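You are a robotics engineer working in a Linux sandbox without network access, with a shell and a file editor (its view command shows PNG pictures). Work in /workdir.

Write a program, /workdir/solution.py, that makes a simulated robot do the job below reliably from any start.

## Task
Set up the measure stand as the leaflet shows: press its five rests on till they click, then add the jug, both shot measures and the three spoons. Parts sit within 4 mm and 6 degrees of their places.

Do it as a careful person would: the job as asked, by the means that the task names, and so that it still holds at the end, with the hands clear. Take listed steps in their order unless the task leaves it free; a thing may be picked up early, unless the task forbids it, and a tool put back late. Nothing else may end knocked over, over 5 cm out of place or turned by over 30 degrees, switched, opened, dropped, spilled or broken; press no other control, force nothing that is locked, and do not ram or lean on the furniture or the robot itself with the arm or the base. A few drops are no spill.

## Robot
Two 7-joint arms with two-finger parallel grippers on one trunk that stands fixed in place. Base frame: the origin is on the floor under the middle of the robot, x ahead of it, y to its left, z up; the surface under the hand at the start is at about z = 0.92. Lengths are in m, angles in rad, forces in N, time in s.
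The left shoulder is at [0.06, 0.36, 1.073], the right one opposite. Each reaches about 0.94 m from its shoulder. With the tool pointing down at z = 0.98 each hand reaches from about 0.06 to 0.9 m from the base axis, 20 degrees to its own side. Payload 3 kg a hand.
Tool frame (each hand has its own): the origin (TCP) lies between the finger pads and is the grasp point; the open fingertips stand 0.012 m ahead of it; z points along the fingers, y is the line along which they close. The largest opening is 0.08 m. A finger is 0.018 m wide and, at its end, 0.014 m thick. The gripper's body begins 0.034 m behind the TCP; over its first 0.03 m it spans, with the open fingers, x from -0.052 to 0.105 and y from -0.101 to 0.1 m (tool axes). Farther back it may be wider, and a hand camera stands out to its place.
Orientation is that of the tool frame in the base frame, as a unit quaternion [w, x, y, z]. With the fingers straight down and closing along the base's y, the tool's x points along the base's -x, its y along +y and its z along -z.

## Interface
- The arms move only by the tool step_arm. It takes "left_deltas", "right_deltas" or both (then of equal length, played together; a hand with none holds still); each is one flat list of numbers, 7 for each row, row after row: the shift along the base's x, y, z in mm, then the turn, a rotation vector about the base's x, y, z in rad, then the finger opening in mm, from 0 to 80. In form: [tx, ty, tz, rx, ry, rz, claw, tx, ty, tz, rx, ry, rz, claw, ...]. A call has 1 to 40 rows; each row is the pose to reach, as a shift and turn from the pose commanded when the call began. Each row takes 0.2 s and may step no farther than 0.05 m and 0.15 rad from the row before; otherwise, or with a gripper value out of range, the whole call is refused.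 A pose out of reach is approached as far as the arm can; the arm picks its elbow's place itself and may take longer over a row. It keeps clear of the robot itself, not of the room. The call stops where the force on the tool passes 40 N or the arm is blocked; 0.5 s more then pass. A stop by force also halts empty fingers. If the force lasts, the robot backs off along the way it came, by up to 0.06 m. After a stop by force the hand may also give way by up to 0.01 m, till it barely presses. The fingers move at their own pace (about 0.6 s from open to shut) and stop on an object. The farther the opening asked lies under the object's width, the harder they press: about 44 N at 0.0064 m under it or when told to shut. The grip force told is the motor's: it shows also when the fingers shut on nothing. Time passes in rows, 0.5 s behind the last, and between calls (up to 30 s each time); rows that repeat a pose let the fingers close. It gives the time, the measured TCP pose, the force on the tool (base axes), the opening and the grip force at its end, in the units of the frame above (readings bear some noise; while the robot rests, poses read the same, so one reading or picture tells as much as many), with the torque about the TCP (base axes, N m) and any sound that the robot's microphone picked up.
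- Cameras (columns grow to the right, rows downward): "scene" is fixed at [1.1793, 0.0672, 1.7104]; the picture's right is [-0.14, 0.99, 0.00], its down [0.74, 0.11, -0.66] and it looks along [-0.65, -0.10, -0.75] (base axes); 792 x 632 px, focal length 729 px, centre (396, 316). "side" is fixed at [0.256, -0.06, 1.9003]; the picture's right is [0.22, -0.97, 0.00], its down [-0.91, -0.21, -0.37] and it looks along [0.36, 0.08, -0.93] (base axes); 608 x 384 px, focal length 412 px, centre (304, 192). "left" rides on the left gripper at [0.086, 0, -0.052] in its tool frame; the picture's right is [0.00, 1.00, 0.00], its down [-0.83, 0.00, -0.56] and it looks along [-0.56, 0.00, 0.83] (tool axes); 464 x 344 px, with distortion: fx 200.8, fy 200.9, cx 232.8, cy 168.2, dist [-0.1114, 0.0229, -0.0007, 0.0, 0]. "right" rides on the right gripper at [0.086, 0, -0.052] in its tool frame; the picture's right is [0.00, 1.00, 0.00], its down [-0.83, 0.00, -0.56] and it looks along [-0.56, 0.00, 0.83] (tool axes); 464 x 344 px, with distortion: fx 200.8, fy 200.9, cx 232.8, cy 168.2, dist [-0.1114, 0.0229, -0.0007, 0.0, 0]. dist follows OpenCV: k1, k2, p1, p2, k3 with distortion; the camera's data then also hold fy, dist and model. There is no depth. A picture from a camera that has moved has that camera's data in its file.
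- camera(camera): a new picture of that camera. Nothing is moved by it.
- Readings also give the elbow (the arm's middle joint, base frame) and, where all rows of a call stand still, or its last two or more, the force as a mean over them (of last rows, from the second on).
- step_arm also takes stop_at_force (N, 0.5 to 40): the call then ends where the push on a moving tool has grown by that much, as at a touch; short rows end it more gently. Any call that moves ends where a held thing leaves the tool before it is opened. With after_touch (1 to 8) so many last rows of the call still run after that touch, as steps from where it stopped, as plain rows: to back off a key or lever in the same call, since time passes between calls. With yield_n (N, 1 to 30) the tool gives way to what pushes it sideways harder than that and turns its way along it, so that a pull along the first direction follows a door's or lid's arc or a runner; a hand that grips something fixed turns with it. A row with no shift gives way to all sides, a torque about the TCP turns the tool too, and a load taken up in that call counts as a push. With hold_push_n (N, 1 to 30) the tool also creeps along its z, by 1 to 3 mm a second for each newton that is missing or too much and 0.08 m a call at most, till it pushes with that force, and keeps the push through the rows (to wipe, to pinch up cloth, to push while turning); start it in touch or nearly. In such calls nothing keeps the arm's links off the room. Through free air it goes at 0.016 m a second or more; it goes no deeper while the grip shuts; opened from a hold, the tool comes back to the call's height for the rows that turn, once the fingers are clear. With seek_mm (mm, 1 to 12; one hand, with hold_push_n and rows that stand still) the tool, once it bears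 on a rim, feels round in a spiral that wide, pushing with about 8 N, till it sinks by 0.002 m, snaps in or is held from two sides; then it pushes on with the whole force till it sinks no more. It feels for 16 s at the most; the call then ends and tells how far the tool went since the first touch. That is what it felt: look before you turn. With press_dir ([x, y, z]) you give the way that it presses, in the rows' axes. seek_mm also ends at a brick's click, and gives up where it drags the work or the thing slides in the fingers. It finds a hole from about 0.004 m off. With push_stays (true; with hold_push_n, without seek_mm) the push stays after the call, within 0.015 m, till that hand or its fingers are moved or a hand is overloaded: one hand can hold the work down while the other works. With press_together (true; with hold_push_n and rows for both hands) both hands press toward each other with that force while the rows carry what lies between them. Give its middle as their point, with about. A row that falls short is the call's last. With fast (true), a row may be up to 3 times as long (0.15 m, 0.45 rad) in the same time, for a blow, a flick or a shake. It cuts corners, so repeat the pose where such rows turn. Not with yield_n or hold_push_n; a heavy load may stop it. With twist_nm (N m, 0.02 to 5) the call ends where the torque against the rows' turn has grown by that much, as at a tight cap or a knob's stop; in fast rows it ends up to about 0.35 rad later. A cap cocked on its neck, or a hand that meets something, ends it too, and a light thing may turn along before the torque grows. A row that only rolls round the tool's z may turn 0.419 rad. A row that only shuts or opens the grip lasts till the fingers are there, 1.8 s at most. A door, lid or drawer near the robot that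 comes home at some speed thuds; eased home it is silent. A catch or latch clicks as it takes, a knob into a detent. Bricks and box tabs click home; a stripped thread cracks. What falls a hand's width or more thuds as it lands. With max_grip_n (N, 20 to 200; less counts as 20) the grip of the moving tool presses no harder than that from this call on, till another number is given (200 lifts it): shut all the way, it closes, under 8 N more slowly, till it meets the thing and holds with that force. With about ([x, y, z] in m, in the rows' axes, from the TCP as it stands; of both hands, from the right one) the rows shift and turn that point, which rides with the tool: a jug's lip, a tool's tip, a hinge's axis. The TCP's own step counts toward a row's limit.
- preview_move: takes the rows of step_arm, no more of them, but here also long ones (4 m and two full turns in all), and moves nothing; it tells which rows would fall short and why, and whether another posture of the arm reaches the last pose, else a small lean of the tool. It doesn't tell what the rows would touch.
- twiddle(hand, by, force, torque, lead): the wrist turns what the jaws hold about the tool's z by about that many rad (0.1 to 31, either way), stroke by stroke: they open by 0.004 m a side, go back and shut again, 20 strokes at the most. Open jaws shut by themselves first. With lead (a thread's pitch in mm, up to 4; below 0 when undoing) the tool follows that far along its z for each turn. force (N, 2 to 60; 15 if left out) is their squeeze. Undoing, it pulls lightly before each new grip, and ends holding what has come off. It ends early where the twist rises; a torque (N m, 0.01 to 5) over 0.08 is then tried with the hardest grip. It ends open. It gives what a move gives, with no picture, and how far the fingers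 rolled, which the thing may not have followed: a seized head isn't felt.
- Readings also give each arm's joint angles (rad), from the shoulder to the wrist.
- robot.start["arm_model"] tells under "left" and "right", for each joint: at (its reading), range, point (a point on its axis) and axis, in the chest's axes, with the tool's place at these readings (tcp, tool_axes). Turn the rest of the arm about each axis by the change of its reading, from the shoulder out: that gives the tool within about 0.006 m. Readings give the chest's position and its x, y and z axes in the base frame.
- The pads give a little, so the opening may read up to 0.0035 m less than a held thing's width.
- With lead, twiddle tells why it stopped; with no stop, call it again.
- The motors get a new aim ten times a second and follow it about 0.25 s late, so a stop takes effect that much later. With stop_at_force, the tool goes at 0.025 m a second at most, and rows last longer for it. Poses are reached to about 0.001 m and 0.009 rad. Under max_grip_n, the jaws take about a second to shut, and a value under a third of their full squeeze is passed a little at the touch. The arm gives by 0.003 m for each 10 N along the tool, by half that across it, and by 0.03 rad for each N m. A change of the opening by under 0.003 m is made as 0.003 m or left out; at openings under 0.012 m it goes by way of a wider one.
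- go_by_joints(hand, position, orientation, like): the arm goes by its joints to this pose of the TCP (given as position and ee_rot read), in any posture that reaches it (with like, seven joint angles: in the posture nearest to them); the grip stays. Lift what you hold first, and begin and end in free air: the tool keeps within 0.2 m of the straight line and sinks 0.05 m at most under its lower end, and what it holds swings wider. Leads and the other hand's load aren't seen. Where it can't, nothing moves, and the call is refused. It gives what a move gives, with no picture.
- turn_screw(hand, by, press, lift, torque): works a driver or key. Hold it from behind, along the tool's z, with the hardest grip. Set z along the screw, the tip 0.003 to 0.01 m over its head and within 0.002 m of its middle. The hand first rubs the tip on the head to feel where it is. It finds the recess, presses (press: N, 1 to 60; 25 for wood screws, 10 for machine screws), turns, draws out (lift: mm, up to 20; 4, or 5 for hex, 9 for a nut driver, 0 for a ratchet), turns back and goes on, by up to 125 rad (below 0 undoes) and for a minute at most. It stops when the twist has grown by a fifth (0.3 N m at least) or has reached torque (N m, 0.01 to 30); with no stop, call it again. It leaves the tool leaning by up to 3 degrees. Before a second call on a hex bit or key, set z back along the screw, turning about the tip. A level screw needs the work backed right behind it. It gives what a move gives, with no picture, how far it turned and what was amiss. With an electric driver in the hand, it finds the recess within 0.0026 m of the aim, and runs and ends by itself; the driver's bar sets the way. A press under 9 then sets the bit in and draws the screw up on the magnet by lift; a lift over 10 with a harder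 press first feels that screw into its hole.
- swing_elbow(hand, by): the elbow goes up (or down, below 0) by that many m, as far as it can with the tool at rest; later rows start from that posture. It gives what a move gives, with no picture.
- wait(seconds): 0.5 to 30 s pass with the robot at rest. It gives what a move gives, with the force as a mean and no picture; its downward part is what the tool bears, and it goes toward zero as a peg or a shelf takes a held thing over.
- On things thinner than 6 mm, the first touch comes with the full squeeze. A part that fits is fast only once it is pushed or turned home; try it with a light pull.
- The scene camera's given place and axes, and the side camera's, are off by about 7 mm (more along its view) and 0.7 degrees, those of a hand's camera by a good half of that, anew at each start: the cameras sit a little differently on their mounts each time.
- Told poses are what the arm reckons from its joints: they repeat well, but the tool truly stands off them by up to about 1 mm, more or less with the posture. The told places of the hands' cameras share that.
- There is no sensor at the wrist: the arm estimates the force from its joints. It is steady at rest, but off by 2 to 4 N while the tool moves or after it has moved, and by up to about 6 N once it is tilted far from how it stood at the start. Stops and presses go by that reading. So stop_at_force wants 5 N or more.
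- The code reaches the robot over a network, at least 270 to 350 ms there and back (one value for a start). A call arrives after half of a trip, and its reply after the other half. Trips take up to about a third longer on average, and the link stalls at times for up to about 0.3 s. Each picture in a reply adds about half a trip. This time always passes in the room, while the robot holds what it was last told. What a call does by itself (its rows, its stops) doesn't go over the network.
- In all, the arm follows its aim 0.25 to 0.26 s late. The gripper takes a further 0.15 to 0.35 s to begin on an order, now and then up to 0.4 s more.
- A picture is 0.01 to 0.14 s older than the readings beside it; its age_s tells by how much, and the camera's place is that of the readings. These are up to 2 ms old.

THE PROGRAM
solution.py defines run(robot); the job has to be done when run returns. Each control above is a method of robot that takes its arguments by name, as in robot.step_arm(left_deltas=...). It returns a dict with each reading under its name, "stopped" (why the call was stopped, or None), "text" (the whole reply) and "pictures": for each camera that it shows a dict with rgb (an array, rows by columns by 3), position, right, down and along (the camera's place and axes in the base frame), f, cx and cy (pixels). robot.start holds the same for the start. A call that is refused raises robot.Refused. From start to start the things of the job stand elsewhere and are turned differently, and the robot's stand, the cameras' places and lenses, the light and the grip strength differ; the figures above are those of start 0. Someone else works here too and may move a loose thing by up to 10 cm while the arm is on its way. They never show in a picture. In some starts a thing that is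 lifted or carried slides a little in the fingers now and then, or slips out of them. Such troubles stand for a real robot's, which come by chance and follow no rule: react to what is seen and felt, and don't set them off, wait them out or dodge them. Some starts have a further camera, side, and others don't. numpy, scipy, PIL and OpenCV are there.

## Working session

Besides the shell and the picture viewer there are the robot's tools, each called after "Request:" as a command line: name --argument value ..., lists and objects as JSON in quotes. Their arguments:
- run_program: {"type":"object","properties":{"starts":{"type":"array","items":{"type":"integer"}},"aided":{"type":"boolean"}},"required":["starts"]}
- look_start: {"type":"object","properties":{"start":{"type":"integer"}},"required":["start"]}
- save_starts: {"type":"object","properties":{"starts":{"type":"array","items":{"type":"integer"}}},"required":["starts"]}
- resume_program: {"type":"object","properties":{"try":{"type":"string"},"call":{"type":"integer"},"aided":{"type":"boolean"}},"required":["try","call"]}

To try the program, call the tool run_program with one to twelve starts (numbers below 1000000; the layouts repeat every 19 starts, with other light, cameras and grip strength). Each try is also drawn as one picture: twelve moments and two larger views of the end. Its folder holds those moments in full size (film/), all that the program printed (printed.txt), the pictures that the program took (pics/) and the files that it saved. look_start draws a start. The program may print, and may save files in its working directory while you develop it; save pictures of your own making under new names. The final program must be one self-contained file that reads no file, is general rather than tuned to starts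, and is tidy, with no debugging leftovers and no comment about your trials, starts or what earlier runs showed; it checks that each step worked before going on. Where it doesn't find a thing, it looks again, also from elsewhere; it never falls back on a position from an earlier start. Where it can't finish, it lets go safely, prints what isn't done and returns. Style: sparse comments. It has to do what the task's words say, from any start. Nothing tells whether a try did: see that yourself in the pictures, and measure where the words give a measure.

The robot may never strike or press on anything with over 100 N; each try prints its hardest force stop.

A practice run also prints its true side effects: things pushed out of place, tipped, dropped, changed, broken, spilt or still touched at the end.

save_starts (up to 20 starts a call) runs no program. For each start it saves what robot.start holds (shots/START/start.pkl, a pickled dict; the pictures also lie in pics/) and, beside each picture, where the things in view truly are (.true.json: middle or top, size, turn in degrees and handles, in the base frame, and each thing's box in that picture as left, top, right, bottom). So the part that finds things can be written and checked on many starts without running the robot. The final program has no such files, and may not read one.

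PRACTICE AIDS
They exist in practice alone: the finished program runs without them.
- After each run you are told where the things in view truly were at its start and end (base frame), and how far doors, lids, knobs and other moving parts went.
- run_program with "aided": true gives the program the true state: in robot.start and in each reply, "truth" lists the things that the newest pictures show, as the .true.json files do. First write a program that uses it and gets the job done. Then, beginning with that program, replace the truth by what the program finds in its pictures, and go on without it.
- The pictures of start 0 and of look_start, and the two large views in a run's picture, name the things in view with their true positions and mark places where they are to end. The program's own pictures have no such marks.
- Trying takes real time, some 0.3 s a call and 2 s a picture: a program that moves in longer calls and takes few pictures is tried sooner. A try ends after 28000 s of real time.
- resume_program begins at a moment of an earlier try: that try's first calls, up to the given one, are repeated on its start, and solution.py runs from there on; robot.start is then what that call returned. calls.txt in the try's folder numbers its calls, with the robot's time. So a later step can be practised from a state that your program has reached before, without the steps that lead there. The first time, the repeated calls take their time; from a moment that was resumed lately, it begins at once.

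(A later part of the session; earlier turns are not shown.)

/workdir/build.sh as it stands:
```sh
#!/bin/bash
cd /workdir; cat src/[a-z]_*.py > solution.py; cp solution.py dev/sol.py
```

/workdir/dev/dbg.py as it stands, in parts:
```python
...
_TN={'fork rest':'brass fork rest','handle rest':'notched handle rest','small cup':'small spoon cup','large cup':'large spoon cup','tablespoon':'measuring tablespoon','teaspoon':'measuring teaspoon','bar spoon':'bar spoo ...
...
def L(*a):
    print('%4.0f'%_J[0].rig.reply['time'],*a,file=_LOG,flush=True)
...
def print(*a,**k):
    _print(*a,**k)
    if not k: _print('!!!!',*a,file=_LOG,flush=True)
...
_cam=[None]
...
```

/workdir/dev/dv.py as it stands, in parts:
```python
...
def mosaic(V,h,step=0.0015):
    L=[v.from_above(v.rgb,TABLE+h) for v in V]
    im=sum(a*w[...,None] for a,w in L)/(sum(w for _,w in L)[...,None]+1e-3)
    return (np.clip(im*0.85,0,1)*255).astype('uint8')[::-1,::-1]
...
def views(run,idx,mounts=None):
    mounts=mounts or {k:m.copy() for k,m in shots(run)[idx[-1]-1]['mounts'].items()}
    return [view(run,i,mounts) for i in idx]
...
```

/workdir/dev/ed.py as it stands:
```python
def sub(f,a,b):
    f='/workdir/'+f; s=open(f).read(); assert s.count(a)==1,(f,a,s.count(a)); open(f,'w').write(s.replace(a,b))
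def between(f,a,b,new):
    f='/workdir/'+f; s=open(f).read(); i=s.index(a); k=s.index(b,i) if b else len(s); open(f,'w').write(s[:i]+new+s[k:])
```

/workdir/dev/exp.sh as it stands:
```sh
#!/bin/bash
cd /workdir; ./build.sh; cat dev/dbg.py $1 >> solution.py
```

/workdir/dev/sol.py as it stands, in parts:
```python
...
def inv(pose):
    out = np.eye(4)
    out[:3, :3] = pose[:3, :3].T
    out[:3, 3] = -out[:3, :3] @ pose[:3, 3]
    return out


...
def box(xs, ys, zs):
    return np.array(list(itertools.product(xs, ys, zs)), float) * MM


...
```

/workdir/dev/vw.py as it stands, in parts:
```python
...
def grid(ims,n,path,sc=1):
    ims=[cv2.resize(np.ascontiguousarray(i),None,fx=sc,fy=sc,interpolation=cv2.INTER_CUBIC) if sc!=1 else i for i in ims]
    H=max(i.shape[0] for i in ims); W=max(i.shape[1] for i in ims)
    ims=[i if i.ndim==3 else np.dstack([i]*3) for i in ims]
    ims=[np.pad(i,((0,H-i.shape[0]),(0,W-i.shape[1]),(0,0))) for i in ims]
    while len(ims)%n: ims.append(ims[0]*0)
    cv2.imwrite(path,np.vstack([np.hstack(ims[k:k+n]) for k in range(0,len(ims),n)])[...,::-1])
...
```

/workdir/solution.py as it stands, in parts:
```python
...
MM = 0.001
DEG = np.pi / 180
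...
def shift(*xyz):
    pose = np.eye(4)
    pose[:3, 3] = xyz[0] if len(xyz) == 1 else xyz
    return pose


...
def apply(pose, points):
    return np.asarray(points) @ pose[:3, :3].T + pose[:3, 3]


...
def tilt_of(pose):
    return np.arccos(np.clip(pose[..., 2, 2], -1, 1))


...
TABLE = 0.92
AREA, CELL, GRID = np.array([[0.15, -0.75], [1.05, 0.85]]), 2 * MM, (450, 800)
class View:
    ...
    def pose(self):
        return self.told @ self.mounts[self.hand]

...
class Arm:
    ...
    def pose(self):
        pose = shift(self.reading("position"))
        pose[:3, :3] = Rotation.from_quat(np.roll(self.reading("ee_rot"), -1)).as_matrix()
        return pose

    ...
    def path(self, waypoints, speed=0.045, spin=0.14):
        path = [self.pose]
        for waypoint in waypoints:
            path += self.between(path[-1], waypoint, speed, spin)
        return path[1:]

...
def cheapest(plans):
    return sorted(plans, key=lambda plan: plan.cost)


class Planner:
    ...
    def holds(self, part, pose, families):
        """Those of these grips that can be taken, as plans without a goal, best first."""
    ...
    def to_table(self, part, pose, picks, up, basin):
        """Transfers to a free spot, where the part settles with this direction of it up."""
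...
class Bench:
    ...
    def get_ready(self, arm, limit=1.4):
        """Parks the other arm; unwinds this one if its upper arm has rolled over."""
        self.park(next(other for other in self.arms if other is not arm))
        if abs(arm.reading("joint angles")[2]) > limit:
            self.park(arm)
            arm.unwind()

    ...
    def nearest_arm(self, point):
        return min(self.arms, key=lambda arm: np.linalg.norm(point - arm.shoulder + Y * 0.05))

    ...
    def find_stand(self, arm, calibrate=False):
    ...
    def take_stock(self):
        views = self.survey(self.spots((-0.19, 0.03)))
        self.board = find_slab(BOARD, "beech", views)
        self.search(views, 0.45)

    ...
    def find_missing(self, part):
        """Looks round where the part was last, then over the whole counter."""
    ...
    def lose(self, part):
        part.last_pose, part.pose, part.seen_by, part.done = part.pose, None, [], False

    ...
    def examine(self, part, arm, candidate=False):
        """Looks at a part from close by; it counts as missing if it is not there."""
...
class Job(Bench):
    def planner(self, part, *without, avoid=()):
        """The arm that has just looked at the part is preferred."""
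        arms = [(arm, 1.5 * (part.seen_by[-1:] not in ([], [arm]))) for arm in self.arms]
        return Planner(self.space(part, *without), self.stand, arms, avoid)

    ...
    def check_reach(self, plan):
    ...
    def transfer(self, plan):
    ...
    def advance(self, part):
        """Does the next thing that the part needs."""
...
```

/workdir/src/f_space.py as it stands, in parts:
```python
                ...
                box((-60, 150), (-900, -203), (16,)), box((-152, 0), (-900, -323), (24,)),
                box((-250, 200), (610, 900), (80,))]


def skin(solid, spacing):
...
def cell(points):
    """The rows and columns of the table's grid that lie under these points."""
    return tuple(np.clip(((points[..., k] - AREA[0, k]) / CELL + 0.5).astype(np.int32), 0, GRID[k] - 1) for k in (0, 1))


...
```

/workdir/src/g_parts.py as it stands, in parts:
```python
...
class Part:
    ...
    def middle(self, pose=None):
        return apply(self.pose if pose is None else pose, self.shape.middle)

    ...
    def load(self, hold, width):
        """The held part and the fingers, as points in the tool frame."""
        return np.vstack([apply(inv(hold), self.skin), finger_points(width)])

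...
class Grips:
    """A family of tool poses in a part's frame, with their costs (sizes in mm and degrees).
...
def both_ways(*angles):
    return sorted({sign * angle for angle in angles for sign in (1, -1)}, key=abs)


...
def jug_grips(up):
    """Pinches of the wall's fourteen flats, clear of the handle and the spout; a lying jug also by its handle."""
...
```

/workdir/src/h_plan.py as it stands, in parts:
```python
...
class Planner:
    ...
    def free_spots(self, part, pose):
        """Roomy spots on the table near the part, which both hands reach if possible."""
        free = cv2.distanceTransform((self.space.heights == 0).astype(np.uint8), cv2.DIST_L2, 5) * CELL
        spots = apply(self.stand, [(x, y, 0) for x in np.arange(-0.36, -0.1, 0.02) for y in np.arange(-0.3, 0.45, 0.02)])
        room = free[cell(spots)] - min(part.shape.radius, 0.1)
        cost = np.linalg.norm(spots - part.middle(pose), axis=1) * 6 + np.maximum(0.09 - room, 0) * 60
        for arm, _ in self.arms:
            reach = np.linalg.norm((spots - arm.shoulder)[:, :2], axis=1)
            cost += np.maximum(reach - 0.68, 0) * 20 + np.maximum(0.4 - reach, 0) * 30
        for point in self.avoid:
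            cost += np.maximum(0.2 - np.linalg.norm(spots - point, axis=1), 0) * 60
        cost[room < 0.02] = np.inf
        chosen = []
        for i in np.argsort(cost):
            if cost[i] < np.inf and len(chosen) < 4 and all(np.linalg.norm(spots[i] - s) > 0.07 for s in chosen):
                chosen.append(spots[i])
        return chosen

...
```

View /workdir/v/a.png

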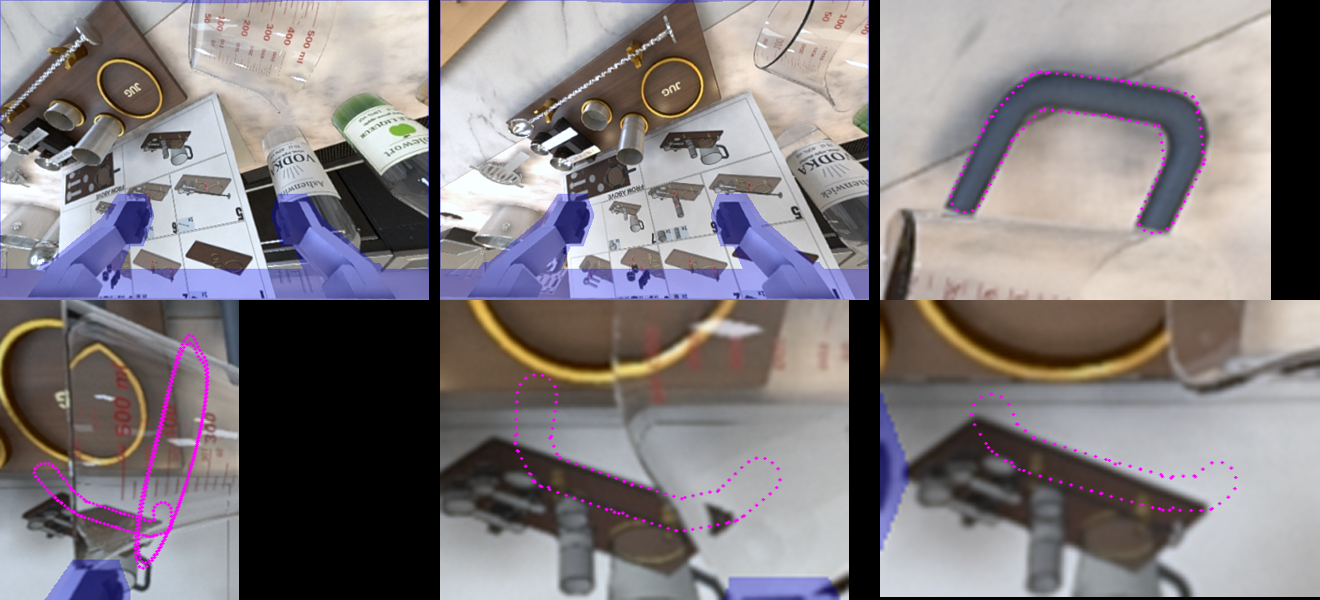

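```bash
cd /workdir/dev; cat > /tmp/e3.py <<'E'
from ed import *
between('src/g_parts.py','        return found[0] + 0.12 *','    def right_way_round','''        return found[0] + 0.12 * self.is_faint(found[1]), found[1]

    def is_faint(self, pose):
        """The dome of a spoon that lies face down mirrors the bare table and shows little outline."""
        on_table = abs(apply(pose, self.shape.corners)[:, 2].min() - TABLE) < 5 * MM
        return bool(self.mark and self.symmetry) and pose[2, 2] < -0.98 and on_table

''')
E
python3 - <<'E'
import sys; sys.path.insert(0,'/workdir/dev'); exec(open('/tmp/e3.py').read())
E
cd /workdir; ./build.sh; cat > dev/lab.py <<'E'

_RNG=np.random.default_rng(int(_time.time()*1e6)%2**32); _CAP=2000
class _Ready(Exception): pass
def _truth(part):
    c=[t for t in _cam[0] or [] if t['name']==_TN[part.name]]
    return min(c,key=lambda t:np.linalg.norm(part.middle()-t['centre'])) if c and part.pose is not None else None
_choose=Job.choose; _STOP=[False]
def _choose2(self,part):
    plan=_choose(self,part)
    if _STOP[0] and plan.final: raise _Ready()
    return plan
Job.choose=_choose2
def _recover(job,part,n=25):
    _STOP[0]=True
    try:
        for _ in range(n):
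            if part.searches>2: return False
            try: job.advance(part)
            except Trouble as e: print(f"The {part.name}: {e}")
    except _Ready: return True
    finally: _STOP[0]=False
    return False
def _force(job,part,up,basin,extra=()):
    for _ in range(5):
        try:
            if part.pose is None: job.find_missing(part); continue
            if not part.seen_by: job.examine(part,job.nearest_arm(part.middle())); continue
            pl=job.planner(part); pl.arms=[(a,p) for a,p in pl.arms if a in part.seen_by]
            picks=cheapest(pl.picks(part,part.pose)+pl.holds(part,part.pose,extra))
            u=up(part.pose[2,:3]) if callable(up) else up
            plans=pl.to_table(part,part.pose,picks,u,basin*DEG)
            if not plans: L('no forcing plan'); return False
            plan=plans[_RNG.integers(min(len(plans),5))]
            job.get_ready(plan.arm); job.check_reach(plan); job.transfer(plan); part.fell=True
            return True
        except Trouble as e: print(f"forcing {part.name}: {e}")
    return False
def _scenario(job,k):
    part=job.parts[k]; L('=== SCENARIO',part.name)
    if part.pose is None or not (k in (2,)): 
        if not _recover(job,part): return
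    if k in (5,6):
        r=(19.9,13.9)[k-5]; d=(21,14)[k-5]
        ok=_force(job,part,-Z,70,[Grips([((0,r+a,d-.7),-Z,X) for a in (17,26,36)],14.6,23,(7,),both_ways(40,46),exact=False)])
    elif k==10:
        ok=_force(job,part,part.odd_lies[_RNG.integers(2)][2,:3],30,jug_grips(X)[1:2])
    elif k==2:
        job.examine(part,job.nearest_arm(part.middle()))
        ok=(abs(part.pose[2,2])<0.5 or _force(job,part,Y,50)) and _force(job,part,-Z,25)
    elif k in (3,4,8):
        a=_RNG.uniform(0,6.28)
        ok=_force(job,part,np.array([np.cos(a),np.sin(a),0]),15) and _force(job,part,-Z,30)
    if not ok or part.pose is None: return
    job.lose(part); part.last_pose=shift(*_RNG.uniform(-.03,.03,2),0)@part.last_pose
    L('=== FORCED'); t0=job.rig.reply['time']
    job.find_missing(part); t=_truth(part); L('=== STATE',part.name,t and t['tilt'],part.pose is not None and round(tilt_of(part.pose)/DEG))
    ok=_recover(job,part); t2=_truth(part)
    L('=== RESULT',part.name,'from',t and t['tilt'],'OK' if ok else 'FAILED',t2 and t2['tilt'],'%.0fs'%(job.rig.reply['time']-t0))
    return ok
def _work(job):
    for arm in job.arms: job.find_stand(arm,calibrate=True)
    job.take_stock()
    order=[*_RNG.permutation(_FIRST),*_RNG.permutation(_LATER)]
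    for k in order:
        if job.rig.reply['time']>_CAP-450: break
        try: _scenario(job,int(k))
        except Trouble as e: print('scenario',e)
        for p in job.parts:
            p.asides=0
        for a in job.arms: a.shunned.clear()
    for p in job.parts: p.done=True
Job.work=_work
_FIRST=[5,6,10]; _LATER=[2,3,4,8]
E
dev/exp.sh dev/lab.py; python3 -c "import ast;ast.parse(open('solution.py').read())"; cat > /tmp/t.py <<'E'
import sys; sys.path.insert(0,'/workdir/dev')
from t_tum import *
V=views('016_start68',[137,138]+list(range(12,26)))
im=mosaic(V,0); print(im.shape)
for x in (0.2,0.25,0.3): 
    r=im.shape[0]-1-int((x-AREA[0,0])/CELL); im=np.ascontiguousarray(im); cv2.line(im,(0,r),(30,r),(255,0,0),1)
grid([im],1,'/workdir/v/a.png',1)
import json,glob
print(sorted(round(t['centre'][0],3) for f in glob.glob('/workdir/shots/*/pics/000_scene.true.json') for t in (lambda j: j if isinstance(j,list) else j.get('things',[]))(json.load(open(f))) if 'stand' in t['name'] and 'centre' in t))
E
OMP_NUM_THREADS=1 python3 /tmp/t.py
```

```text
(450, 800, 3)
[0.636, 0.636, 0.636, 0.636, 0.636, 0.636, 0.636, 0.636, 0.636, 0.636, 0.686, 0.686, 0.686, 0.686, 0.686, 0.686, 0.686, 0.736, 0.736, 0.736, 0.736, 0.736, 0.736, 0.736, 0.736]
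```

View /workdir/v/a.png

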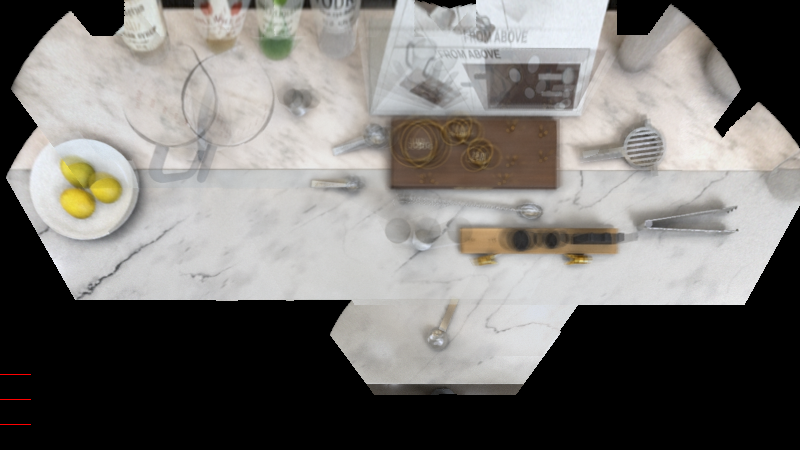

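```bash
cd /workdir/dev; python3 - <<'E'
from ed import *
sub('src/h_plan.py','''        room = free[cell(spots)] - min(part.shape.radius, 0.1)
''','''        room = np.minimum(free[cell(spots)], apply(inv(self.stand), spots)[:, 0] - FRONT_EDGE) - min(part.shape.radius, 0.1)
''')
sub('src/f_space.py','''                box((-250, 200), (610, 900), (80,))]
''','''                box((-250, 200), (610, 900), (80,))]
FRONT_EDGE = -0.45
''')
E
cd /workdir; dev/exp.sh dev/lab.py; cat dev/t_mc.py | head -40; OMP_NUM_THREADS=1 timeout 500 python3 dev/t_plan.py 2>&1 | tail -22 | cut -c1-220
```

```text
from t_plan import *
FILES=sorted(glob.glob('/workdir/runs/00[89]*/shots.pkl')); C={}
def base(f):
    if f not in C:
        A=loadrun(f); C[f]=A[0].stand,find_slab(BOARD,'beech',[v for v in A if v.tag=='survey'])
    j=mkjob(*C[f])
    for g,i,name,p,a in sorted(R,key=lambda r:-r[3][1,3]):
        if g==f: [q for q in j.parts if q.name==name and q.pose is None][0].pose=p
    return j
def case(a):
    k,seed=a; rng=np.random.default_rng(seed*20+k); j=base(FILES[seed%len(FILES)]); S=j.stand; part=j.parts[k]
    for p in j.parts[:k]: p.pose=S@p.place; p.done=True
    sp=j.space(part); lies=part.lies+part.odd_lies
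    if part.name.endswith('cup'): lies.pop(1)
    for _ in range(3000):
        n=rng.integers(len(lies)); pose=S@shift(rng.uniform(-.13,.075),rng.uniform(-.2,.2),0)@turn(Z*rng.uniform(0,6.3))@lies[n]
        pts=apply(pose,part.skin); lift=-sp.room(pts,0); pose=shift(Z*lift)@pose; h=apply(pose,part.skin)[:,2].min()-TABLE
        if abs(h-sp.height(apply(pose,part.shape.pivot)))<0.001 and h<0.015: break
    else: return
    part.pose=pose; part.fell=True; t=time.time(); where='%s lie%d %s'%(a,n,np.round(apply(inv(S),part.middle())[:2]*1000))
    out=play(j,[part]); bad='NONE' in out or 'F' not in out.split(')')[-2]
    if bad or len(sys.argv)>2: print(where,out[:170],'%.0fs'%(time.time()-t),flush=True)
    return k,bad,out.count('('),time.time()-t
if __name__=='__main__':
    from multiprocessing import Pool
    r=np.array([x for x in Pool(2).map(case,eval(sys.argv[1]),1) if x])
    for k in np.unique(r[:,0]): print(int(k),(r[:,0]==k).sum(),r[r[:,0]==k][:,1:].mean(0).round(2))
33  | fo Ml(1.6 l10>7 r1)Ur(5.7 l31>55 r4)Fl(0.5 l0>0) | fo Ml(4.9 l36>35 r0)Ur(4.7 l30>54 r4)Fl(0.5 l0>0) | ha Ul(4.1 l13>57 r4)Fr(0.5 l0>0) | sm Fr(1.5 l25>0) | la Fr(1.3 l18>0) | ta Fl(6.0 l15>15) | te Fl(1.8 l3>11) |
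23  | fo Mr(0.2 l0>0)Ul(4.4 l31>55 r4)Fl(0.4 l0>0) | fo SHOVEl(1.0)Ur(5.7 l31>55 r4)Fr(0.4 l0>0) | ha Ul(5.7 l28>57 r3)Fr(0.4 l0>0) | sm Fr(0.3 l1>0) | la Fr(0.5 l0>0) | ta Fr(7.1 l17>20) | te Fr(1.5 l3>6) | ba Fr(1.2 l1
19  | fo Fr(0.6 l0>0) | fo Fr(0.5 l0>0) | ha Ur(6.6 l23>63 r4)Fr(0.6 l0>0) | sm Fr(0.3 l1>0) | la Fr(0.3 l1>0) | ta Fr(6.9 l17>20) | te Fr(1.4 l3>5) | ba Fr(1.9 l7>8) | si Fl(3.2 l23>24) | do Fr(0.8 l0>0) | ju Fl(1.7 l6>
20  | fo Ml(4.4 l30>29 r0)Ul(4.8 l30>55 r4)Fl(0.6 l0>0) | fo Mr(0.1 l0>0)Ul(4.9 l31>55 r3)Fl(0.6 l0>0) | ha Mr(8.1 l11>11 r22)Ur(5.0 l27>57 r4)Fr(0.3 l0>0) | sm Fr(0.4 l1>0) | la Fr(0.4 l1>0) | ta Fl(6.8 l17>20) | te Fr(
21  | fo Ml(2.0 l19>19)Ur(5.0 l30>54 r3)Fl(0.4 l0>0) | fo Fr(0.7 l0>0) | ha Ur(4.2 l27>57 r4)Fr(0.8 l0>0) | sm Fr(1.5 l27>0) | la Fr(0.7 l1>0) | ta Fl(14.0 l25>17) | te Fl(4.3 l21>11) | ba Fr(2.2 l1>0) | si Fl(1.1 l0>0) 
24  | fo Fl(1.7 l0>0) | fo SHOVEl(1.8)Ur(9.0 l26>58 r3)Fl(0.4 l0>0) | ha Ur(4.9 l9>57 r4)Fr(0.3 l0>0) | sm Fr(0.4 l1>0) | la Fr(0.5 l0>0) | ta Fl(6.3 l20>23) | te Fl(1.6 l3>6) | ba Fr(2.8 l6>7) | si Ml(7.4 l41>41 r0)Fl(0
25  | fo Fl(0.6 l0>0) | fo Ml(2.6 l25>23 r1)Ul(4.0 l30>54 r4)Fr(0.5 l0>0) | ha Fr(1.2 l0>0) | sm Fr(0.4 l0>0) | la Fr(1.0 l0>0) | ta Fl(6.6 l19>18) | te Fl(4.6 l8>14) | ba Fl(2.6 l6>7) | si Fl(0.5 l0>0) | do Fl(1.2 l0>0)
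27  | fo Fl(1.6 l10>10) | fo Ur(4.4 l30>55 r4)Fr(0.7 l0>0) | ha Ur(5.1 l19>63 r4)Fr(1.1 l0>0) | sm Fr(0.3 l0>0) | la Fr(1.0 l0>0) | ta Fl(6.6 l18>17) | te Fl(3.3 l10>0) | ba Fl(1.8 l6>7) | si Fl(0.5 l1>0) | do Fl(1.2 l0>
30  | fo SHOVEl(0.8)Ml(1.0 l10>9)Ur(3.7 l31>54 r3)Fr(0.5 l0>0) | fo SHOVEr(6.1)Ul(10.3 l30>54 r3)Fr(0.4 l0>0) | ha Fr(0.5 l0>0) | sm Fr(0.4 l1>0) | la Fr(0.5 l1>0) | ta Fr(7.4 l19>23) | te Fr(4.6 l8>14) | ba Fr(1.2 l1>0)
34  | fo Fr(0.7 l0>0) | fo Fr(0.6 l0>0) | ha Mr(4.1 l24>12)Ur(5.0 l28>58 r3)Fr(0.3 l0>0) | sm Fr(0.3 l1>0) | la Fr(0.5 l1>0) | ta Fr(5.7 l19>18) | te Fr(1.5 l3>6) | ba Fr(2.8 l6>7) | si Fl(2.8 l0>0) | do Fr(0.4 l0>0) | j
31  | fo Fl(0.7 l0>0) | fo [ha]Mr(0.2 l0>0)SHOVEr(2.3)Mr(3.5 l0>0 r0)Ur(5.1 l30>54 r4)Fr(0.5 l0>0) | ha Fr(0.3 l0>0) | sm Fr(0.4 l1>0) | la Fr(1.3 l0>0) | ta Fr(7.0 l16>20) | te Fr(1.8 l2>11) | ba Fr(1.8 l6>8) | si Fl(0.
36  | fo [do]Ml(0.1 l0>0)SHOVEl(1.0)Ul(4.1 l31>54 r4)Fr(0.4 l0>0) | fo Mr(0.5 l0>0)Ur(4.8 l30>55 r3)Fr(0.4 l0>0) | ha Ur(5.4 l22>63 r3)Fr(0.3 l0>0) | sm Fr(0.3 l0>0) | la Fr(0.5 l1>0) | ta Fr(6.3 l20>23) | te Fr(1.4 l4>6
```

Request:
run_program --starts '[72,73,74,75,76,77,78,79]' --aided true

```text
start 72: the program ran to its end; ended at 1598 s after 811 calls; force stops 0; side effects: none; picture: runs/017_start72/film.png
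truly, at the start (base frame, m): walnut measure stand middle [0.686, -0.098, 0.931], turned -90.0 degrees; measuring jug middle [0.752, 0.289, 0.974], turned 3.0 degrees; double shot measure middle [0.505, 0.016, 0.958], turned -119.0 degrees; single shot measure middle [0.708, 0.17, 0.933], turned -127.0 degrees; measuring tablespoon middle [0.645, 0.137, 0.925], turned -91.0 degrees; measuring teaspoon middle [0.582, 0.165, 0.923], turned -85.0 degrees; bar spoon middle [0.593, -0.124, 0.932], turned -93.0 degrees; brass fork rest middle [0.512, -0.09, 0.947], turned -90.0 degrees; brass fork rest middle [0.512, -0.135, 0.947], turned -90.0 degrees; large spoon cup middle [0.498, -0.328, 0.937], turned -79.0 degrees; small spoon cup middle [0.512, -0.25, 0.939], turned -90.0 degrees; notched handle rest middle [0.481, -0.383, 0.933], turned -151.0 degrees; narrow parts board middle [0.512, -0.225, 0.926], turned -90.0 degrees; apple liqueur bottle cap middle [0.906, 0.295, 1.161], turned -94.0 degrees; vodka bottle middle [0.912, 0.175, 1.061], turned -82.0 degrees; apple liqueur bottle middle [0.906, 0.295, 1.044], turned -94.0 degrees
truly, at the end (base frame, m): walnut measure stand middle [0.686, -0.098, 0.931], turned -90.0 degrees; measuring jug middle [0.358, 0.08, 0.974], turned 118.0 degrees; double shot measure middle [0.505, 0.016, 0.958], turned -119.0 degrees; single shot measure middle [0.708, 0.17, 0.933], turned -127.0 degrees; measuring tablespoon middle [0.399, -0.233, 0.93], turned -25.0 degrees; measuring teaspoon middle [0.488, 0.224, 0.927], turned -79.0 degrees; bar spoon middle [0.593, -0.124, 0.932], turned -93.0 degrees; brass fork rest middle [0.512, -0.09, 0.947], turned -90.0 degrees; brass fork rest middle [0.512, -0.135, 0.947],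 turned -90.0 degrees; large spoon cup middle [0.498, -0.328, 0.937], turned -79.0 degrees; small spoon cup middle [0.512, -0.25, 0.939], turned -90.0 degrees; notched handle rest middle [0.481, -0.383, 0.933], turned -151.0 degrees; ice tongs middle [0.558, -0.515, 0.931], turned -87.0 degrees; lemon half middle [0.585, 0.677, 0.932], turned 50.0 degrees; lemon half middle [0.615, 0.625, 0.932], turned -90.0 degrees; side plate middle [0.615, 0.66, 0.93], turned -90.0 degrees
truly, parts that move: syrup pump slides from 0 (shut) to 20 (open) mm: -0 at the start, -0 to -0 on the way, -0 at the end
The teaspoon: the fingers missed it
The teaspoon: the fingers missed it
The teaspoon: the fingers missed it
The teaspoon: the fingers missed it
The teaspoon: the fingers missed it
The teaspoon: the fingers missed it
The teaspoon: it is not where it was
The jug: it slid in the fingers
The tablespoon: the fingers missed it
The tablespoon: the fingers missed it
The tablespoon: the fingers missed it
The tablespoon: the fingers missed it
The tablespoon: the fingers missed it
The tablespoon: the fingers missed it
The tablespoon: the fingers missed it
The tablespoon: the fingers missed it
The tablespoon: the fingers missed it
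The tablespoon: the fingers missed it
The tablespoon: the fingers missed it
The tablespoon: the fingers missed it
The stand is set up.

start 73: the program ran to its end; ended at 944 s after 511 calls; force stops 0; side effects: none; picture: runs/017_start73/film.png
truly, at the start (base frame, m): walnut measure stand middle [0.686, 0.002, 0.931], turned -90.0 degrees; measuring jug middle [0.669, 0.468, 0.974], turned 34.0 degrees; double shot measure middle [0.507, 0.091, 0.958], turned -93.0 degrees; single shot measure middle [0.75, 0.332, 0.933], turned -162.0 degrees; measuring tablespoon middle [0.67, 0.28, 0.925], turned -69.0 degrees; measuring teaspoon middle [0.567, 0.213, 0.923], turned -69.0 degrees; bar spoon middle [0.579, -0.002, 0.932], turned -88.0 degrees; brass fork rest middle [0.512, 0.01, 0.947], turned -90.0 degrees; brass fork rest middle [0.512, -0.035, 0.947], turned -90.0 degrees; large spoon cup middle [0.512, -0.09, 0.937], turned -90.0 degrees; small spoon cup middle [0.512, -0.15, 0.939], turned -90.0 degrees; notched handle rest middle [0.479, -0.215, 0.934], turned 180.0 degrees; narrow parts board middle [0.512, -0.125, 0.926], turned -90.0 degrees; vodka bottle cap middle [0.912, 0.275, 1.196], turned -82.0 degrees; ice tongs middle [0.558, -0.415, 0.931], turned -87.0 degrees; cocktail strainer middle [0.694, -0.288, 0.927], turned -82.0 degrees
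truly, at the end (base frame, m): walnut measure stand middle [0.686, 0.002, 0.931], turned -90.0 degrees; measuring jug middle [0.387, 0.212, 0.974], turned 163.0 degrees; double shot measure middle [0.507, 0.091, 0.958], turned -93.0 degrees; single shot measure middle [0.329, 0.002, 0.933], turned 119.0 degrees; measuring tablespoon middle [0.49, 0.371, 0.925], turned -59.0 degrees; measuring teaspoon middle [0.567, 0.213, 0.923], turned -69.0 degrees; bar spoon middle [0.579, -0.002, 0.932], turned -88.0 degrees; brass fork rest middle [0.512, 0.01, 0.947], turned -90.0 degrees; brass fork rest middle [0.512, -0.035, 0.947], turned -90.0 degrees; large spoon cup middle [0.387, 0.083, 0.929], turned -90.0 degrees; small spoon cup middle [0.364, -0.097, 0.931], turned -78.0 degrees; notched handle rest middle [0.478, -0.215, 0.934], turned -180.0 degrees; ice tongs middle [0.558, -0.415, 0.931], turned -87.0 degrees; mixing glass middle [0.635, -0.63, 0.985], turned -90.0 degrees; lemon half middle [0.615, 0.726, 0.932], turned -90.0 degrees; lemon half middle [0.585, 0.777, 0.932], turned 50.0 degrees
truly, parts that move: syrup pump slides from 0 (shut) to 20 (open) mm: -0 at the start, -0 to -0 on the way, -0 at the end
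The stand is set up.

start 74: the program ran to its end; ended at 1726 s after 843 calls; force stops 0; side effects: none; picture: runs/017_start74/film.png
truly, at the start (base frame, m): walnut measure stand middle [0.636, -0.098, 0.931], turned -90.0 degrees; measuring jug middle [0.478, 0.358, 0.974], turned 47.0 degrees; double shot measure middle [0.457, 0.001, 0.958], turned -93.0 degrees; single shot measure middle [0.67, 0.211, 0.933], turned -176.0 degrees; measuring tablespoon middle [0.603, 0.141, 0.925], turned -85.0 degrees; measuring teaspoon middle [0.447, 0.131, 0.923], turned -68.0 degrees; bar spoon middle [0.54, -0.111, 0.932], turned -95.0 degrees; brass fork rest middle [0.479, -0.058, 0.928], turned 61.0 degrees; brass fork rest middle [0.44, -0.118, 0.936], turned -122.0 degrees; large spoon cup middle [0.46, -0.193, 0.937], turned -90.0 degrees; small spoon cup middle [0.46, -0.253, 0.939], turned -90.0 degrees; notched handle rest middle [0.483, -0.322, 0.935], turned 55.0 degrees; vodka bottle cap middle [0.862, 0.175, 1.196], turned -82.0 degrees; apple liqueur bottle cap middle [0.856, 0.295, 1.161], turned -94.0 degrees; vodka bottle middle [0.862, 0.175, 1.061], turned -82.0 degrees; apple liqueur bottle middle [0.856, 0.295, 1.044], turned -94.0 degrees
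truly, at the end (base frame, m): walnut measure stand middle [0.636, -0.098, 0.931], turned -90.0 degrees; measuring jug middle [0.482, 0.352, 0.974], turned 153.0 degrees; double shot measure middle [0.457, 0.001, 0.958], turned -93.0 degrees; single shot measure middle [0.545, 0.169, 0.938], turned -81.0 degrees; measuring tablespoon middle [0.314, 0.043, 0.925], turned -85.0 degrees; measuring teaspoon middle [0.352, 0.196, 0.927], turned -28.0 degrees; bar spoon middle [0.54, -0.111, 0.932], turned -95.0 degrees; brass fork rest middle [0.479, -0.058, 0.928], turned 61.0 degrees; brass fork rest middle [0.441, -0.117, 0.936], turned -122.0 degrees; large spoon cup middle [0.513, 0.163, 0.942], turned 172.0 degrees; small spoon cup middle [0.316, -0.112, 0.936], turned -1.0 degrees; notched handle rest middle [0.483, -0.322, 0.935], turned 54.0 degrees; ice tongs middle [0.508, -0.515, 0.931], turned -87.0 degrees; lemon half middle [0.565, 0.626, 0.932], turned -90.0 degrees; side plate middle [0.565, 0.66, 0.93], turned -90.0 degrees; mixing glass middle [0.585, -0.73, 0.985], turned -90.0 degrees
The teaspoon: the fingers missed it
The teaspoon: the fingers missed it
The teaspoon: the fingers missed it
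forcing single measure: it slipped out of the fingers
The single measure: it slipped out of the fingers
The stand is set up.

start 75: the program ran to its end; ended at 1365 s after 749 calls; force stops 0; side effects: none; picture: runs/017_start75/film.png
truly, at the start (base frame, m): walnut measure stand middle [0.686, 0.052, 0.931], turned -90.0 degrees; measuring jug middle [0.649, 0.513, 0.974], turned 177.0 degrees; double shot measure middle [0.507, 0.17, 0.958], turned -80.0 degrees; single shot measure middle [0.764, 0.358, 0.933], turned 118.0 degrees; measuring tablespoon middle [0.634, 0.297, 0.925], turned -95.0 degrees; measuring teaspoon middle [0.552, 0.323, 0.923], turned -101.0 degrees; bar spoon middle [0.594, 0.028, 0.932], turned -91.0 degrees; brass fork rest middle [0.516, 0.085, 0.947], turned -92.0 degrees; brass fork rest middle [0.514, 0.04, 0.947], turned -92.0 degrees; large spoon cup middle [0.512, -0.015, 0.937], turned -92.0 degrees; small spoon cup middle [0.509, -0.074, 0.939], turned -92.0 degrees; notched handle rest middle [0.484, -0.135, 0.935], turned -178.0 degrees; narrow parts board middle [0.51, -0.05, 0.926], turned -92.0 degrees; ice tongs middle [0.558, -0.365, 0.931], turned -87.0 degrees; cocktail strainer middle [0.694, -0.239, 0.927], turned -82.0 degrees; apple liqueur bottle cap middle [0.906, 0.445, 1.161], turned -94.0 degrees
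truly, at the end (base frame, m): walnut measure stand middle [0.686, 0.052, 0.931], turned -90.0 degrees; measuring jug middle [0.376, 0.087, 0.974], turned 144.0 degrees; double shot measure middle [0.507, 0.17, 0.958], turned -80.0 degrees; single shot measure middle [0.41, 0.26, 0.933], turned 57.0 degrees; measuring tablespoon middle [0.449, 0.468, 0.925], turned 71.0 degrees; measuring teaspoon middle [0.535, 0.308, 0.927], turned -65.0 degrees; bar spoon middle [0.594, 0.028, 0.932], turned -91.0 degrees; brass fork rest middle [0.516, 0.085, 0.947], turned -92.0 degrees; brass fork rest middle [0.514, 0.041, 0.947], turned -92.0 degrees; large spoon cup middle [0.352, -0.058, 0.941], turned 83.0 degrees; small spoon cup middle [0.509, -0.074, 0.939], turned -92.0 degrees; notched handle rest middle [0.484, -0.135, 0.935], turned -178.0 degrees; mixing glass middle [0.635, -0.58, 0.985], turned -90.0 degrees; ice tongs middle [0.558, -0.365, 0.931], turned -87.0 degrees
truly, parts that move: syrup pump slides from 0 (shut) to 20 (open) mm: -0 at the start, -0 to -0 on the way, -0 at the end
The jug: it slid in the fingers
forcing teaspoon: it slid in the fingers
The teaspoon: the fingers missed it
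The teaspoon: the fingers missed it
The teaspoon: the fingers missed it
The teaspoon: the fingers missed it
The teaspoon: the fingers missed it
The teaspoon: the fingers missed it
The stand is set up.

start 76: the program ran to its end; ended at 1575 s after 858 calls; force stops 0; side effects: none; picture: runs/017_start76/film.png
truly, at the start (base frame, m): walnut measure stand middle [0.736, -0.148, 0.931], turned -90.0 degrees; measuring jug middle [0.59, 0.294, 0.974], turned 142.0 degrees; double shot measure middle [0.568, -0.073, 0.958], turned -113.0 degrees; single shot measure middle [0.815, 0.148, 0.933], turned 16.0 degrees; measuring tablespoon middle [0.7, 0.096, 0.925], turned -81.0 degrees; measuring teaspoon middle [0.592, 0.126, 0.923], turned -103.0 degrees; bar spoon middle [0.624, -0.171, 0.932], turned -90.0 degrees; brass fork rest middle [0.566, -0.15, 0.947], turned -93.0 degrees; brass fork rest middle [0.564, -0.195, 0.947], turned -93.0 degrees; large spoon cup middle [0.561, -0.25, 0.937], turned -93.0 degrees; small spoon cup middle [0.558, -0.31, 0.939], turned -93.0 degrees; notched handle rest middle [0.584, -0.377, 0.935], turned -3.0 degrees; narrow parts board middle [0.56, -0.285, 0.926], turned -93.0 degrees; apple liqueur bottle cap middle [0.956, 0.245, 1.161], turned -94.0 degrees; vodka bottle cap middle [0.962, 0.125, 1.196], turned -82.0 degrees; ice tongs middle [0.608, -0.565, 0.931], turned -87.0 degrees
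truly, at the end (base frame, m): walnut measure stand middle [0.736, -0.148, 0.931], turned -90.0 degrees; measuring jug middle [0.451, 0.268, 0.974], turned 137.0 degrees; double shot measure middle [0.568, -0.073, 0.958], turned -113.0 degrees; single shot measure middle [0.815, 0.148, 0.933], turned 16.0 degrees; measuring tablespoon middle [0.7, 0.096, 0.925], turned -81.0 degrees; measuring teaspoon middle [0.527, 0.097, 0.927], turned -50.0 degrees; bar spoon middle [0.624, -0.171, 0.932], turned -90.0 degrees; brass fork rest middle [0.566, -0.15, 0.947], turned -93.0 degrees; brass fork rest middle [0.564, -0.195, 0.947], turned -93.0 degrees; large spoon cup middle [0.431, -0.092, 0.929], turned 101.0 degrees; small spoon cup middle [0.437, -0.226, 0.931], turned -17.0 degrees; notched handle rest middle [0.584, -0.377, 0.935], turned -3.0 degrees; ice tongs middle [0.608, -0.565, 0.931], turned -87.0 degrees; lemon half middle [0.635, 0.627, 0.932], turned 50.0 degrees; lemon half middle [0.665, 0.576, 0.932], turned -90.0 degrees; side plate middle [0.665, 0.61, 0.93], turned -90.0 degrees
truly, parts that move: syrup pump slides from 0 (shut) to 20 (open) mm: -0 at the start, -0 to -0 on the way, -0 at the end
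The jug: it slid in the fingers
forcing teaspoon: it slid in the fingers
forcing teaspoon: the fingers missed it
The teaspoon: the fingers missed it
The teaspoon: the fingers missed it
The teaspoon: the fingers missed it
The teaspoon: the fingers missed it
The teaspoon: the fingers missed it
The teaspoon: the fingers missed it
The teaspoon: the fingers missed it
The teaspoon: the fingers missed it
The teaspoon: the fingers missed it
The teaspoon: the fingers missed it
The stand is set up.

start 77: the program ran to its end; ended at 876 s after 458 calls; force stops 0; side effects: none; picture: runs/017_start77/film.png
truly, at the start (base frame, m): walnut measure stand middle [0.636, 0.002, 0.931], turned -90.0 degrees; measuring jug middle [0.56, 0.514, 0.974], turned 148.0 degrees; double shot measure middle [0.462, 0.092, 0.958], turned -78.0 degrees; single shot measure middle [0.688, 0.351, 0.933], turned 21.0 degrees; measuring tablespoon middle [0.571, 0.266, 0.925], turned -89.0 degrees; measuring teaspoon middle [0.485, 0.222, 0.923], turned -114.0 degrees; bar spoon middle [0.541, -0.037, 0.932], turned -88.0 degrees; brass fork rest middle [0.421, 0.03, 0.928], turned -174.0 degrees; brass fork rest middle [0.47, -0.004, 0.936], turned -179.0 degrees; large spoon cup middle [0.444, -0.065, 0.937], turned -65.0 degrees; small spoon cup middle [0.438, -0.18, 0.939], turned 40.0 degrees; notched handle rest middle [0.485, -0.288, 0.933], turned -82.0 degrees; narrow parts board middle [0.462, -0.125, 0.926], turned -90.0 degrees; vodka bottle cap middle [0.862, 0.275, 1.196], turned -82.0 degrees; ice tongs middle [0.508, -0.415, 0.931], turned -87.0 degrees; cocktail strainer middle [0.644, -0.288, 0.927], turned -82.0 degrees
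truly, at the end (base frame, m): walnut measure stand middle [0.636, 0.002, 0.931], turned -90.0 degrees; measuring jug middle [0.499, 0.408, 0.974], turned 127.0 degrees; double shot measure middle [0.462, 0.092, 0.958], turned -78.0 degrees; single shot measure middle [0.332, 0.142, 0.933], turned 126.0 degrees; measuring tablespoon middle [0.269, 0.023, 0.925], turned 164.0 degrees; measuring teaspoon middle [0.485, 0.222, 0.923], turned -114.0 degrees; bar spoon middle [0.541, -0.037, 0.932], turned -88.0 degrees; brass fork rest middle [0.421, 0.03, 0.928], turned -174.0 degrees; brass fork rest middle [0.47, -0.004, 0.936], turned -179.0 degrees; large spoon cup middle [0.3, -0.08, 0.929], turned -116.0 degrees; small spoon cup middle [0.383, 0.254, 0.936], turned -106.0 degrees; notched handle rest middle [0.485, -0.288, 0.933], turned -82.0 degrees; mixing glass middle [0.585, -0.63, 0.985], turned -90.0 degrees; ice tongs middle [0.508, -0.415, 0.931], turned -87.0 degrees; lemon half middle [0.565, 0.726, 0.932], turned -90.0 degrees; lemon half middle [0.535, 0.777, 0.932], turned 50.0 degrees
truly, parts that move: syrup pump slides from 0 (shut) to 20 (open) mm: -0 at the start, -0 to -0 on the way, -0 at the end
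The stand is set up.

start 78: the program ran to its end; ended at 858 s after 476 calls; force stops 0; side effects: none; picture: runs/017_start78/film.png
truly, at the start (base frame, m): walnut measure stand middle [0.736, 0.002, 0.931], turned -90.0 degrees; measuring jug middle [0.649, 0.493, 0.974], turned -26.0 degrees; double shot measure middle [0.578, 0.124, 0.958], turned -85.0 degrees; single shot measure middle [0.709, 0.356, 0.933], turned 103.0 degrees; measuring tablespoon middle [0.673, 0.244, 0.925], turned -93.0 degrees; measuring teaspoon middle [0.598, 0.232, 0.923], turned -94.0 degrees; bar spoon middle [0.638, -0.009, 0.932], turned -93.0 degrees; brass fork rest middle [0.57, 0.056, 0.928], turned -110.0 degrees; brass fork rest middle [0.562, -0.035, 0.947], turned -90.0 degrees; large spoon cup middle [0.562, -0.09, 0.937], turned -90.0 degrees; small spoon cup middle [0.531, -0.147, 0.937], turned -79.0 degrees; notched handle rest middle [0.578, -0.227, 0.935], turned 26.0 degrees; narrow parts board middle [0.562, -0.125, 0.926], turned -90.0 degrees; cocktail strainer middle [0.744, -0.288, 0.927], turned -82.0 degrees; shaker lid middle [0.935, -0.315, 1.07], turned -90.0 degrees; ice tongs middle [0.608, -0.415, 0.931], turned -87.0 degrees
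truly, at the end (base frame, m): walnut measure stand middle [0.736, 0.002, 0.931], turned -90.0 degrees; measuring jug middle [0.469, 0.43, 0.974], turned 19.0 degrees; double shot measure middle [0.578, 0.124, 0.958], turned -85.0 degrees; single shot measure middle [0.48, 0.086, 0.933], turned 130.0 degrees; measuring tablespoon middle [0.437, 0.221, 0.925], turned -177.0 degrees; measuring teaspoon middle [0.603, 0.232, 0.923], turned -100.0 degrees; bar spoon middle [0.638, -0.009, 0.932], turned -93.0 degrees; brass fork rest middle [0.57, 0.056, 0.928], turned -110.0 degrees; brass fork rest middle [0.562, -0.035, 0.947], turned -90.0 degrees; large spoon cup middle [0.414, -0.077, 0.929], turned 32.0 degrees; small spoon cup middle [0.531, -0.147, 0.937], turned -79.0 degrees; notched handle rest middle [0.578, -0.227, 0.935], turned 26.0 degrees; ice tongs middle [0.608, -0.415, 0.931], turned -87.0 degrees; mixing glass middle [0.685, -0.63, 0.985], turned -90.0 degrees
truly, parts that move: syrup pump slides from 0 (shut) to 20 (open) mm: -0 at the start, -0 to -0 on the way, -0 at the end
forcing single measure: it slipped out of the fingers
forcing single measure: it slipped out of the fingers
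The large cup: it slid in the fingers
The stand is set up.

start 79: the program ran to its end; ended at 1757 s after 914 calls; force stops 0; side effects: none; picture: runs/017_start79/film.png
truly, at the start (base frame, m): walnut measure stand middle [0.686, -0.148, 0.931], turned -90.0 degrees; measuring jug middle [0.555, 0.292, 0.974], turned 26.0 degrees; double shot measure middle [0.523, -0.061, 0.958], turned -87.0 degrees; single shot measure middle [0.809, 0.136, 0.933], turned -145.0 degrees; measuring tablespoon middle [0.7, 0.115, 0.925], turned -63.0 degrees; measuring teaspoon middle [0.549, 0.063, 0.923], turned -50.0 degrees; bar spoon middle [0.585, -0.204, 0.932], turned -95.0 degrees; brass fork rest middle [0.508, -0.153, 0.947], turned -92.0 degrees; brass fork rest middle [0.506, -0.198, 0.947], turned -92.0 degrees; large spoon cup middle [0.505, -0.253, 0.937], turned -92.0 degrees; small spoon cup middle [0.502, -0.313, 0.939], turned -92.0 degrees; notched handle rest middle [0.532, -0.41, 0.934], turned -2.0 degrees; narrow parts board middle [0.503, -0.288, 0.926], turned -92.0 degrees; vodka bottle cap middle [0.912, 0.125, 1.196], turned -82.0 degrees; ice tongs middle [0.558, -0.565, 0.931], turned -87.0 degrees; apple liqueur bottle cap middle [0.906, 0.245, 1.161], turned -94.0 degrees
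truly, at the end (base frame, m): walnut measure stand middle [0.686, -0.148, 0.931], turned -90.0 degrees; measuring jug middle [0.459, 0.277, 0.974], turned 128.0 degrees; double shot measure middle [0.523, -0.061, 0.958], turned -87.0 degrees; single shot measure middle [0.366, -0.085, 0.933], turned -108.0 degrees; measuring tablespoon middle [0.397, 0.093, 0.93], turned 73.0 degrees; measuring teaspoon middle [0.549, 0.063, 0.923], turned -50.0 degrees; bar spoon middle [0.585, -0.204, 0.932], turned -95.0 degrees; brass fork rest middle [0.507, -0.153, 0.947], turned -92.0 degrees; brass fork rest middle [0.445, -0.007, 0.939], turned -109.0 degrees; large spoon cup middle [0.504, -0.253, 0.937], turned -92.0 degrees; small spoon cup middle [0.385, -0.208, 0.931], turned 78.0 degrees; notched handle rest middle [0.531, -0.41, 0.934], turned -2.0 degrees; ice tongs middle [0.558, -0.565, 0.931], turned -87.0 degrees; lemon half middle [0.585, 0.627, 0.932], turned 50.0 degrees; lemon half middle [0.615, 0.576, 0.932], turned -90.0 degrees; side plate middle [0.615, 0.61, 0.93], turned -90.0 degrees
truly, parts that move: syrup pump slides from 0 (shut) to 20 (open) mm: -0 at the start, -0 to -0 on the way, -0 at the end
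The tablespoon: it is not where it was
The tablespoon: it is not where it was
The tablespoon: it is not where it was
The tablespoon: it is not where it was
The tablespoon: the fingers missed it
The tablespoon: the fingers missed it
The tablespoon: the fingers missed it
The tablespoon: the fingers missed it
The tablespoon: the fingers missed it
The tablespoon: the fingers missed it
The tablespoon: the fingers missed it
The stand is set up.
```

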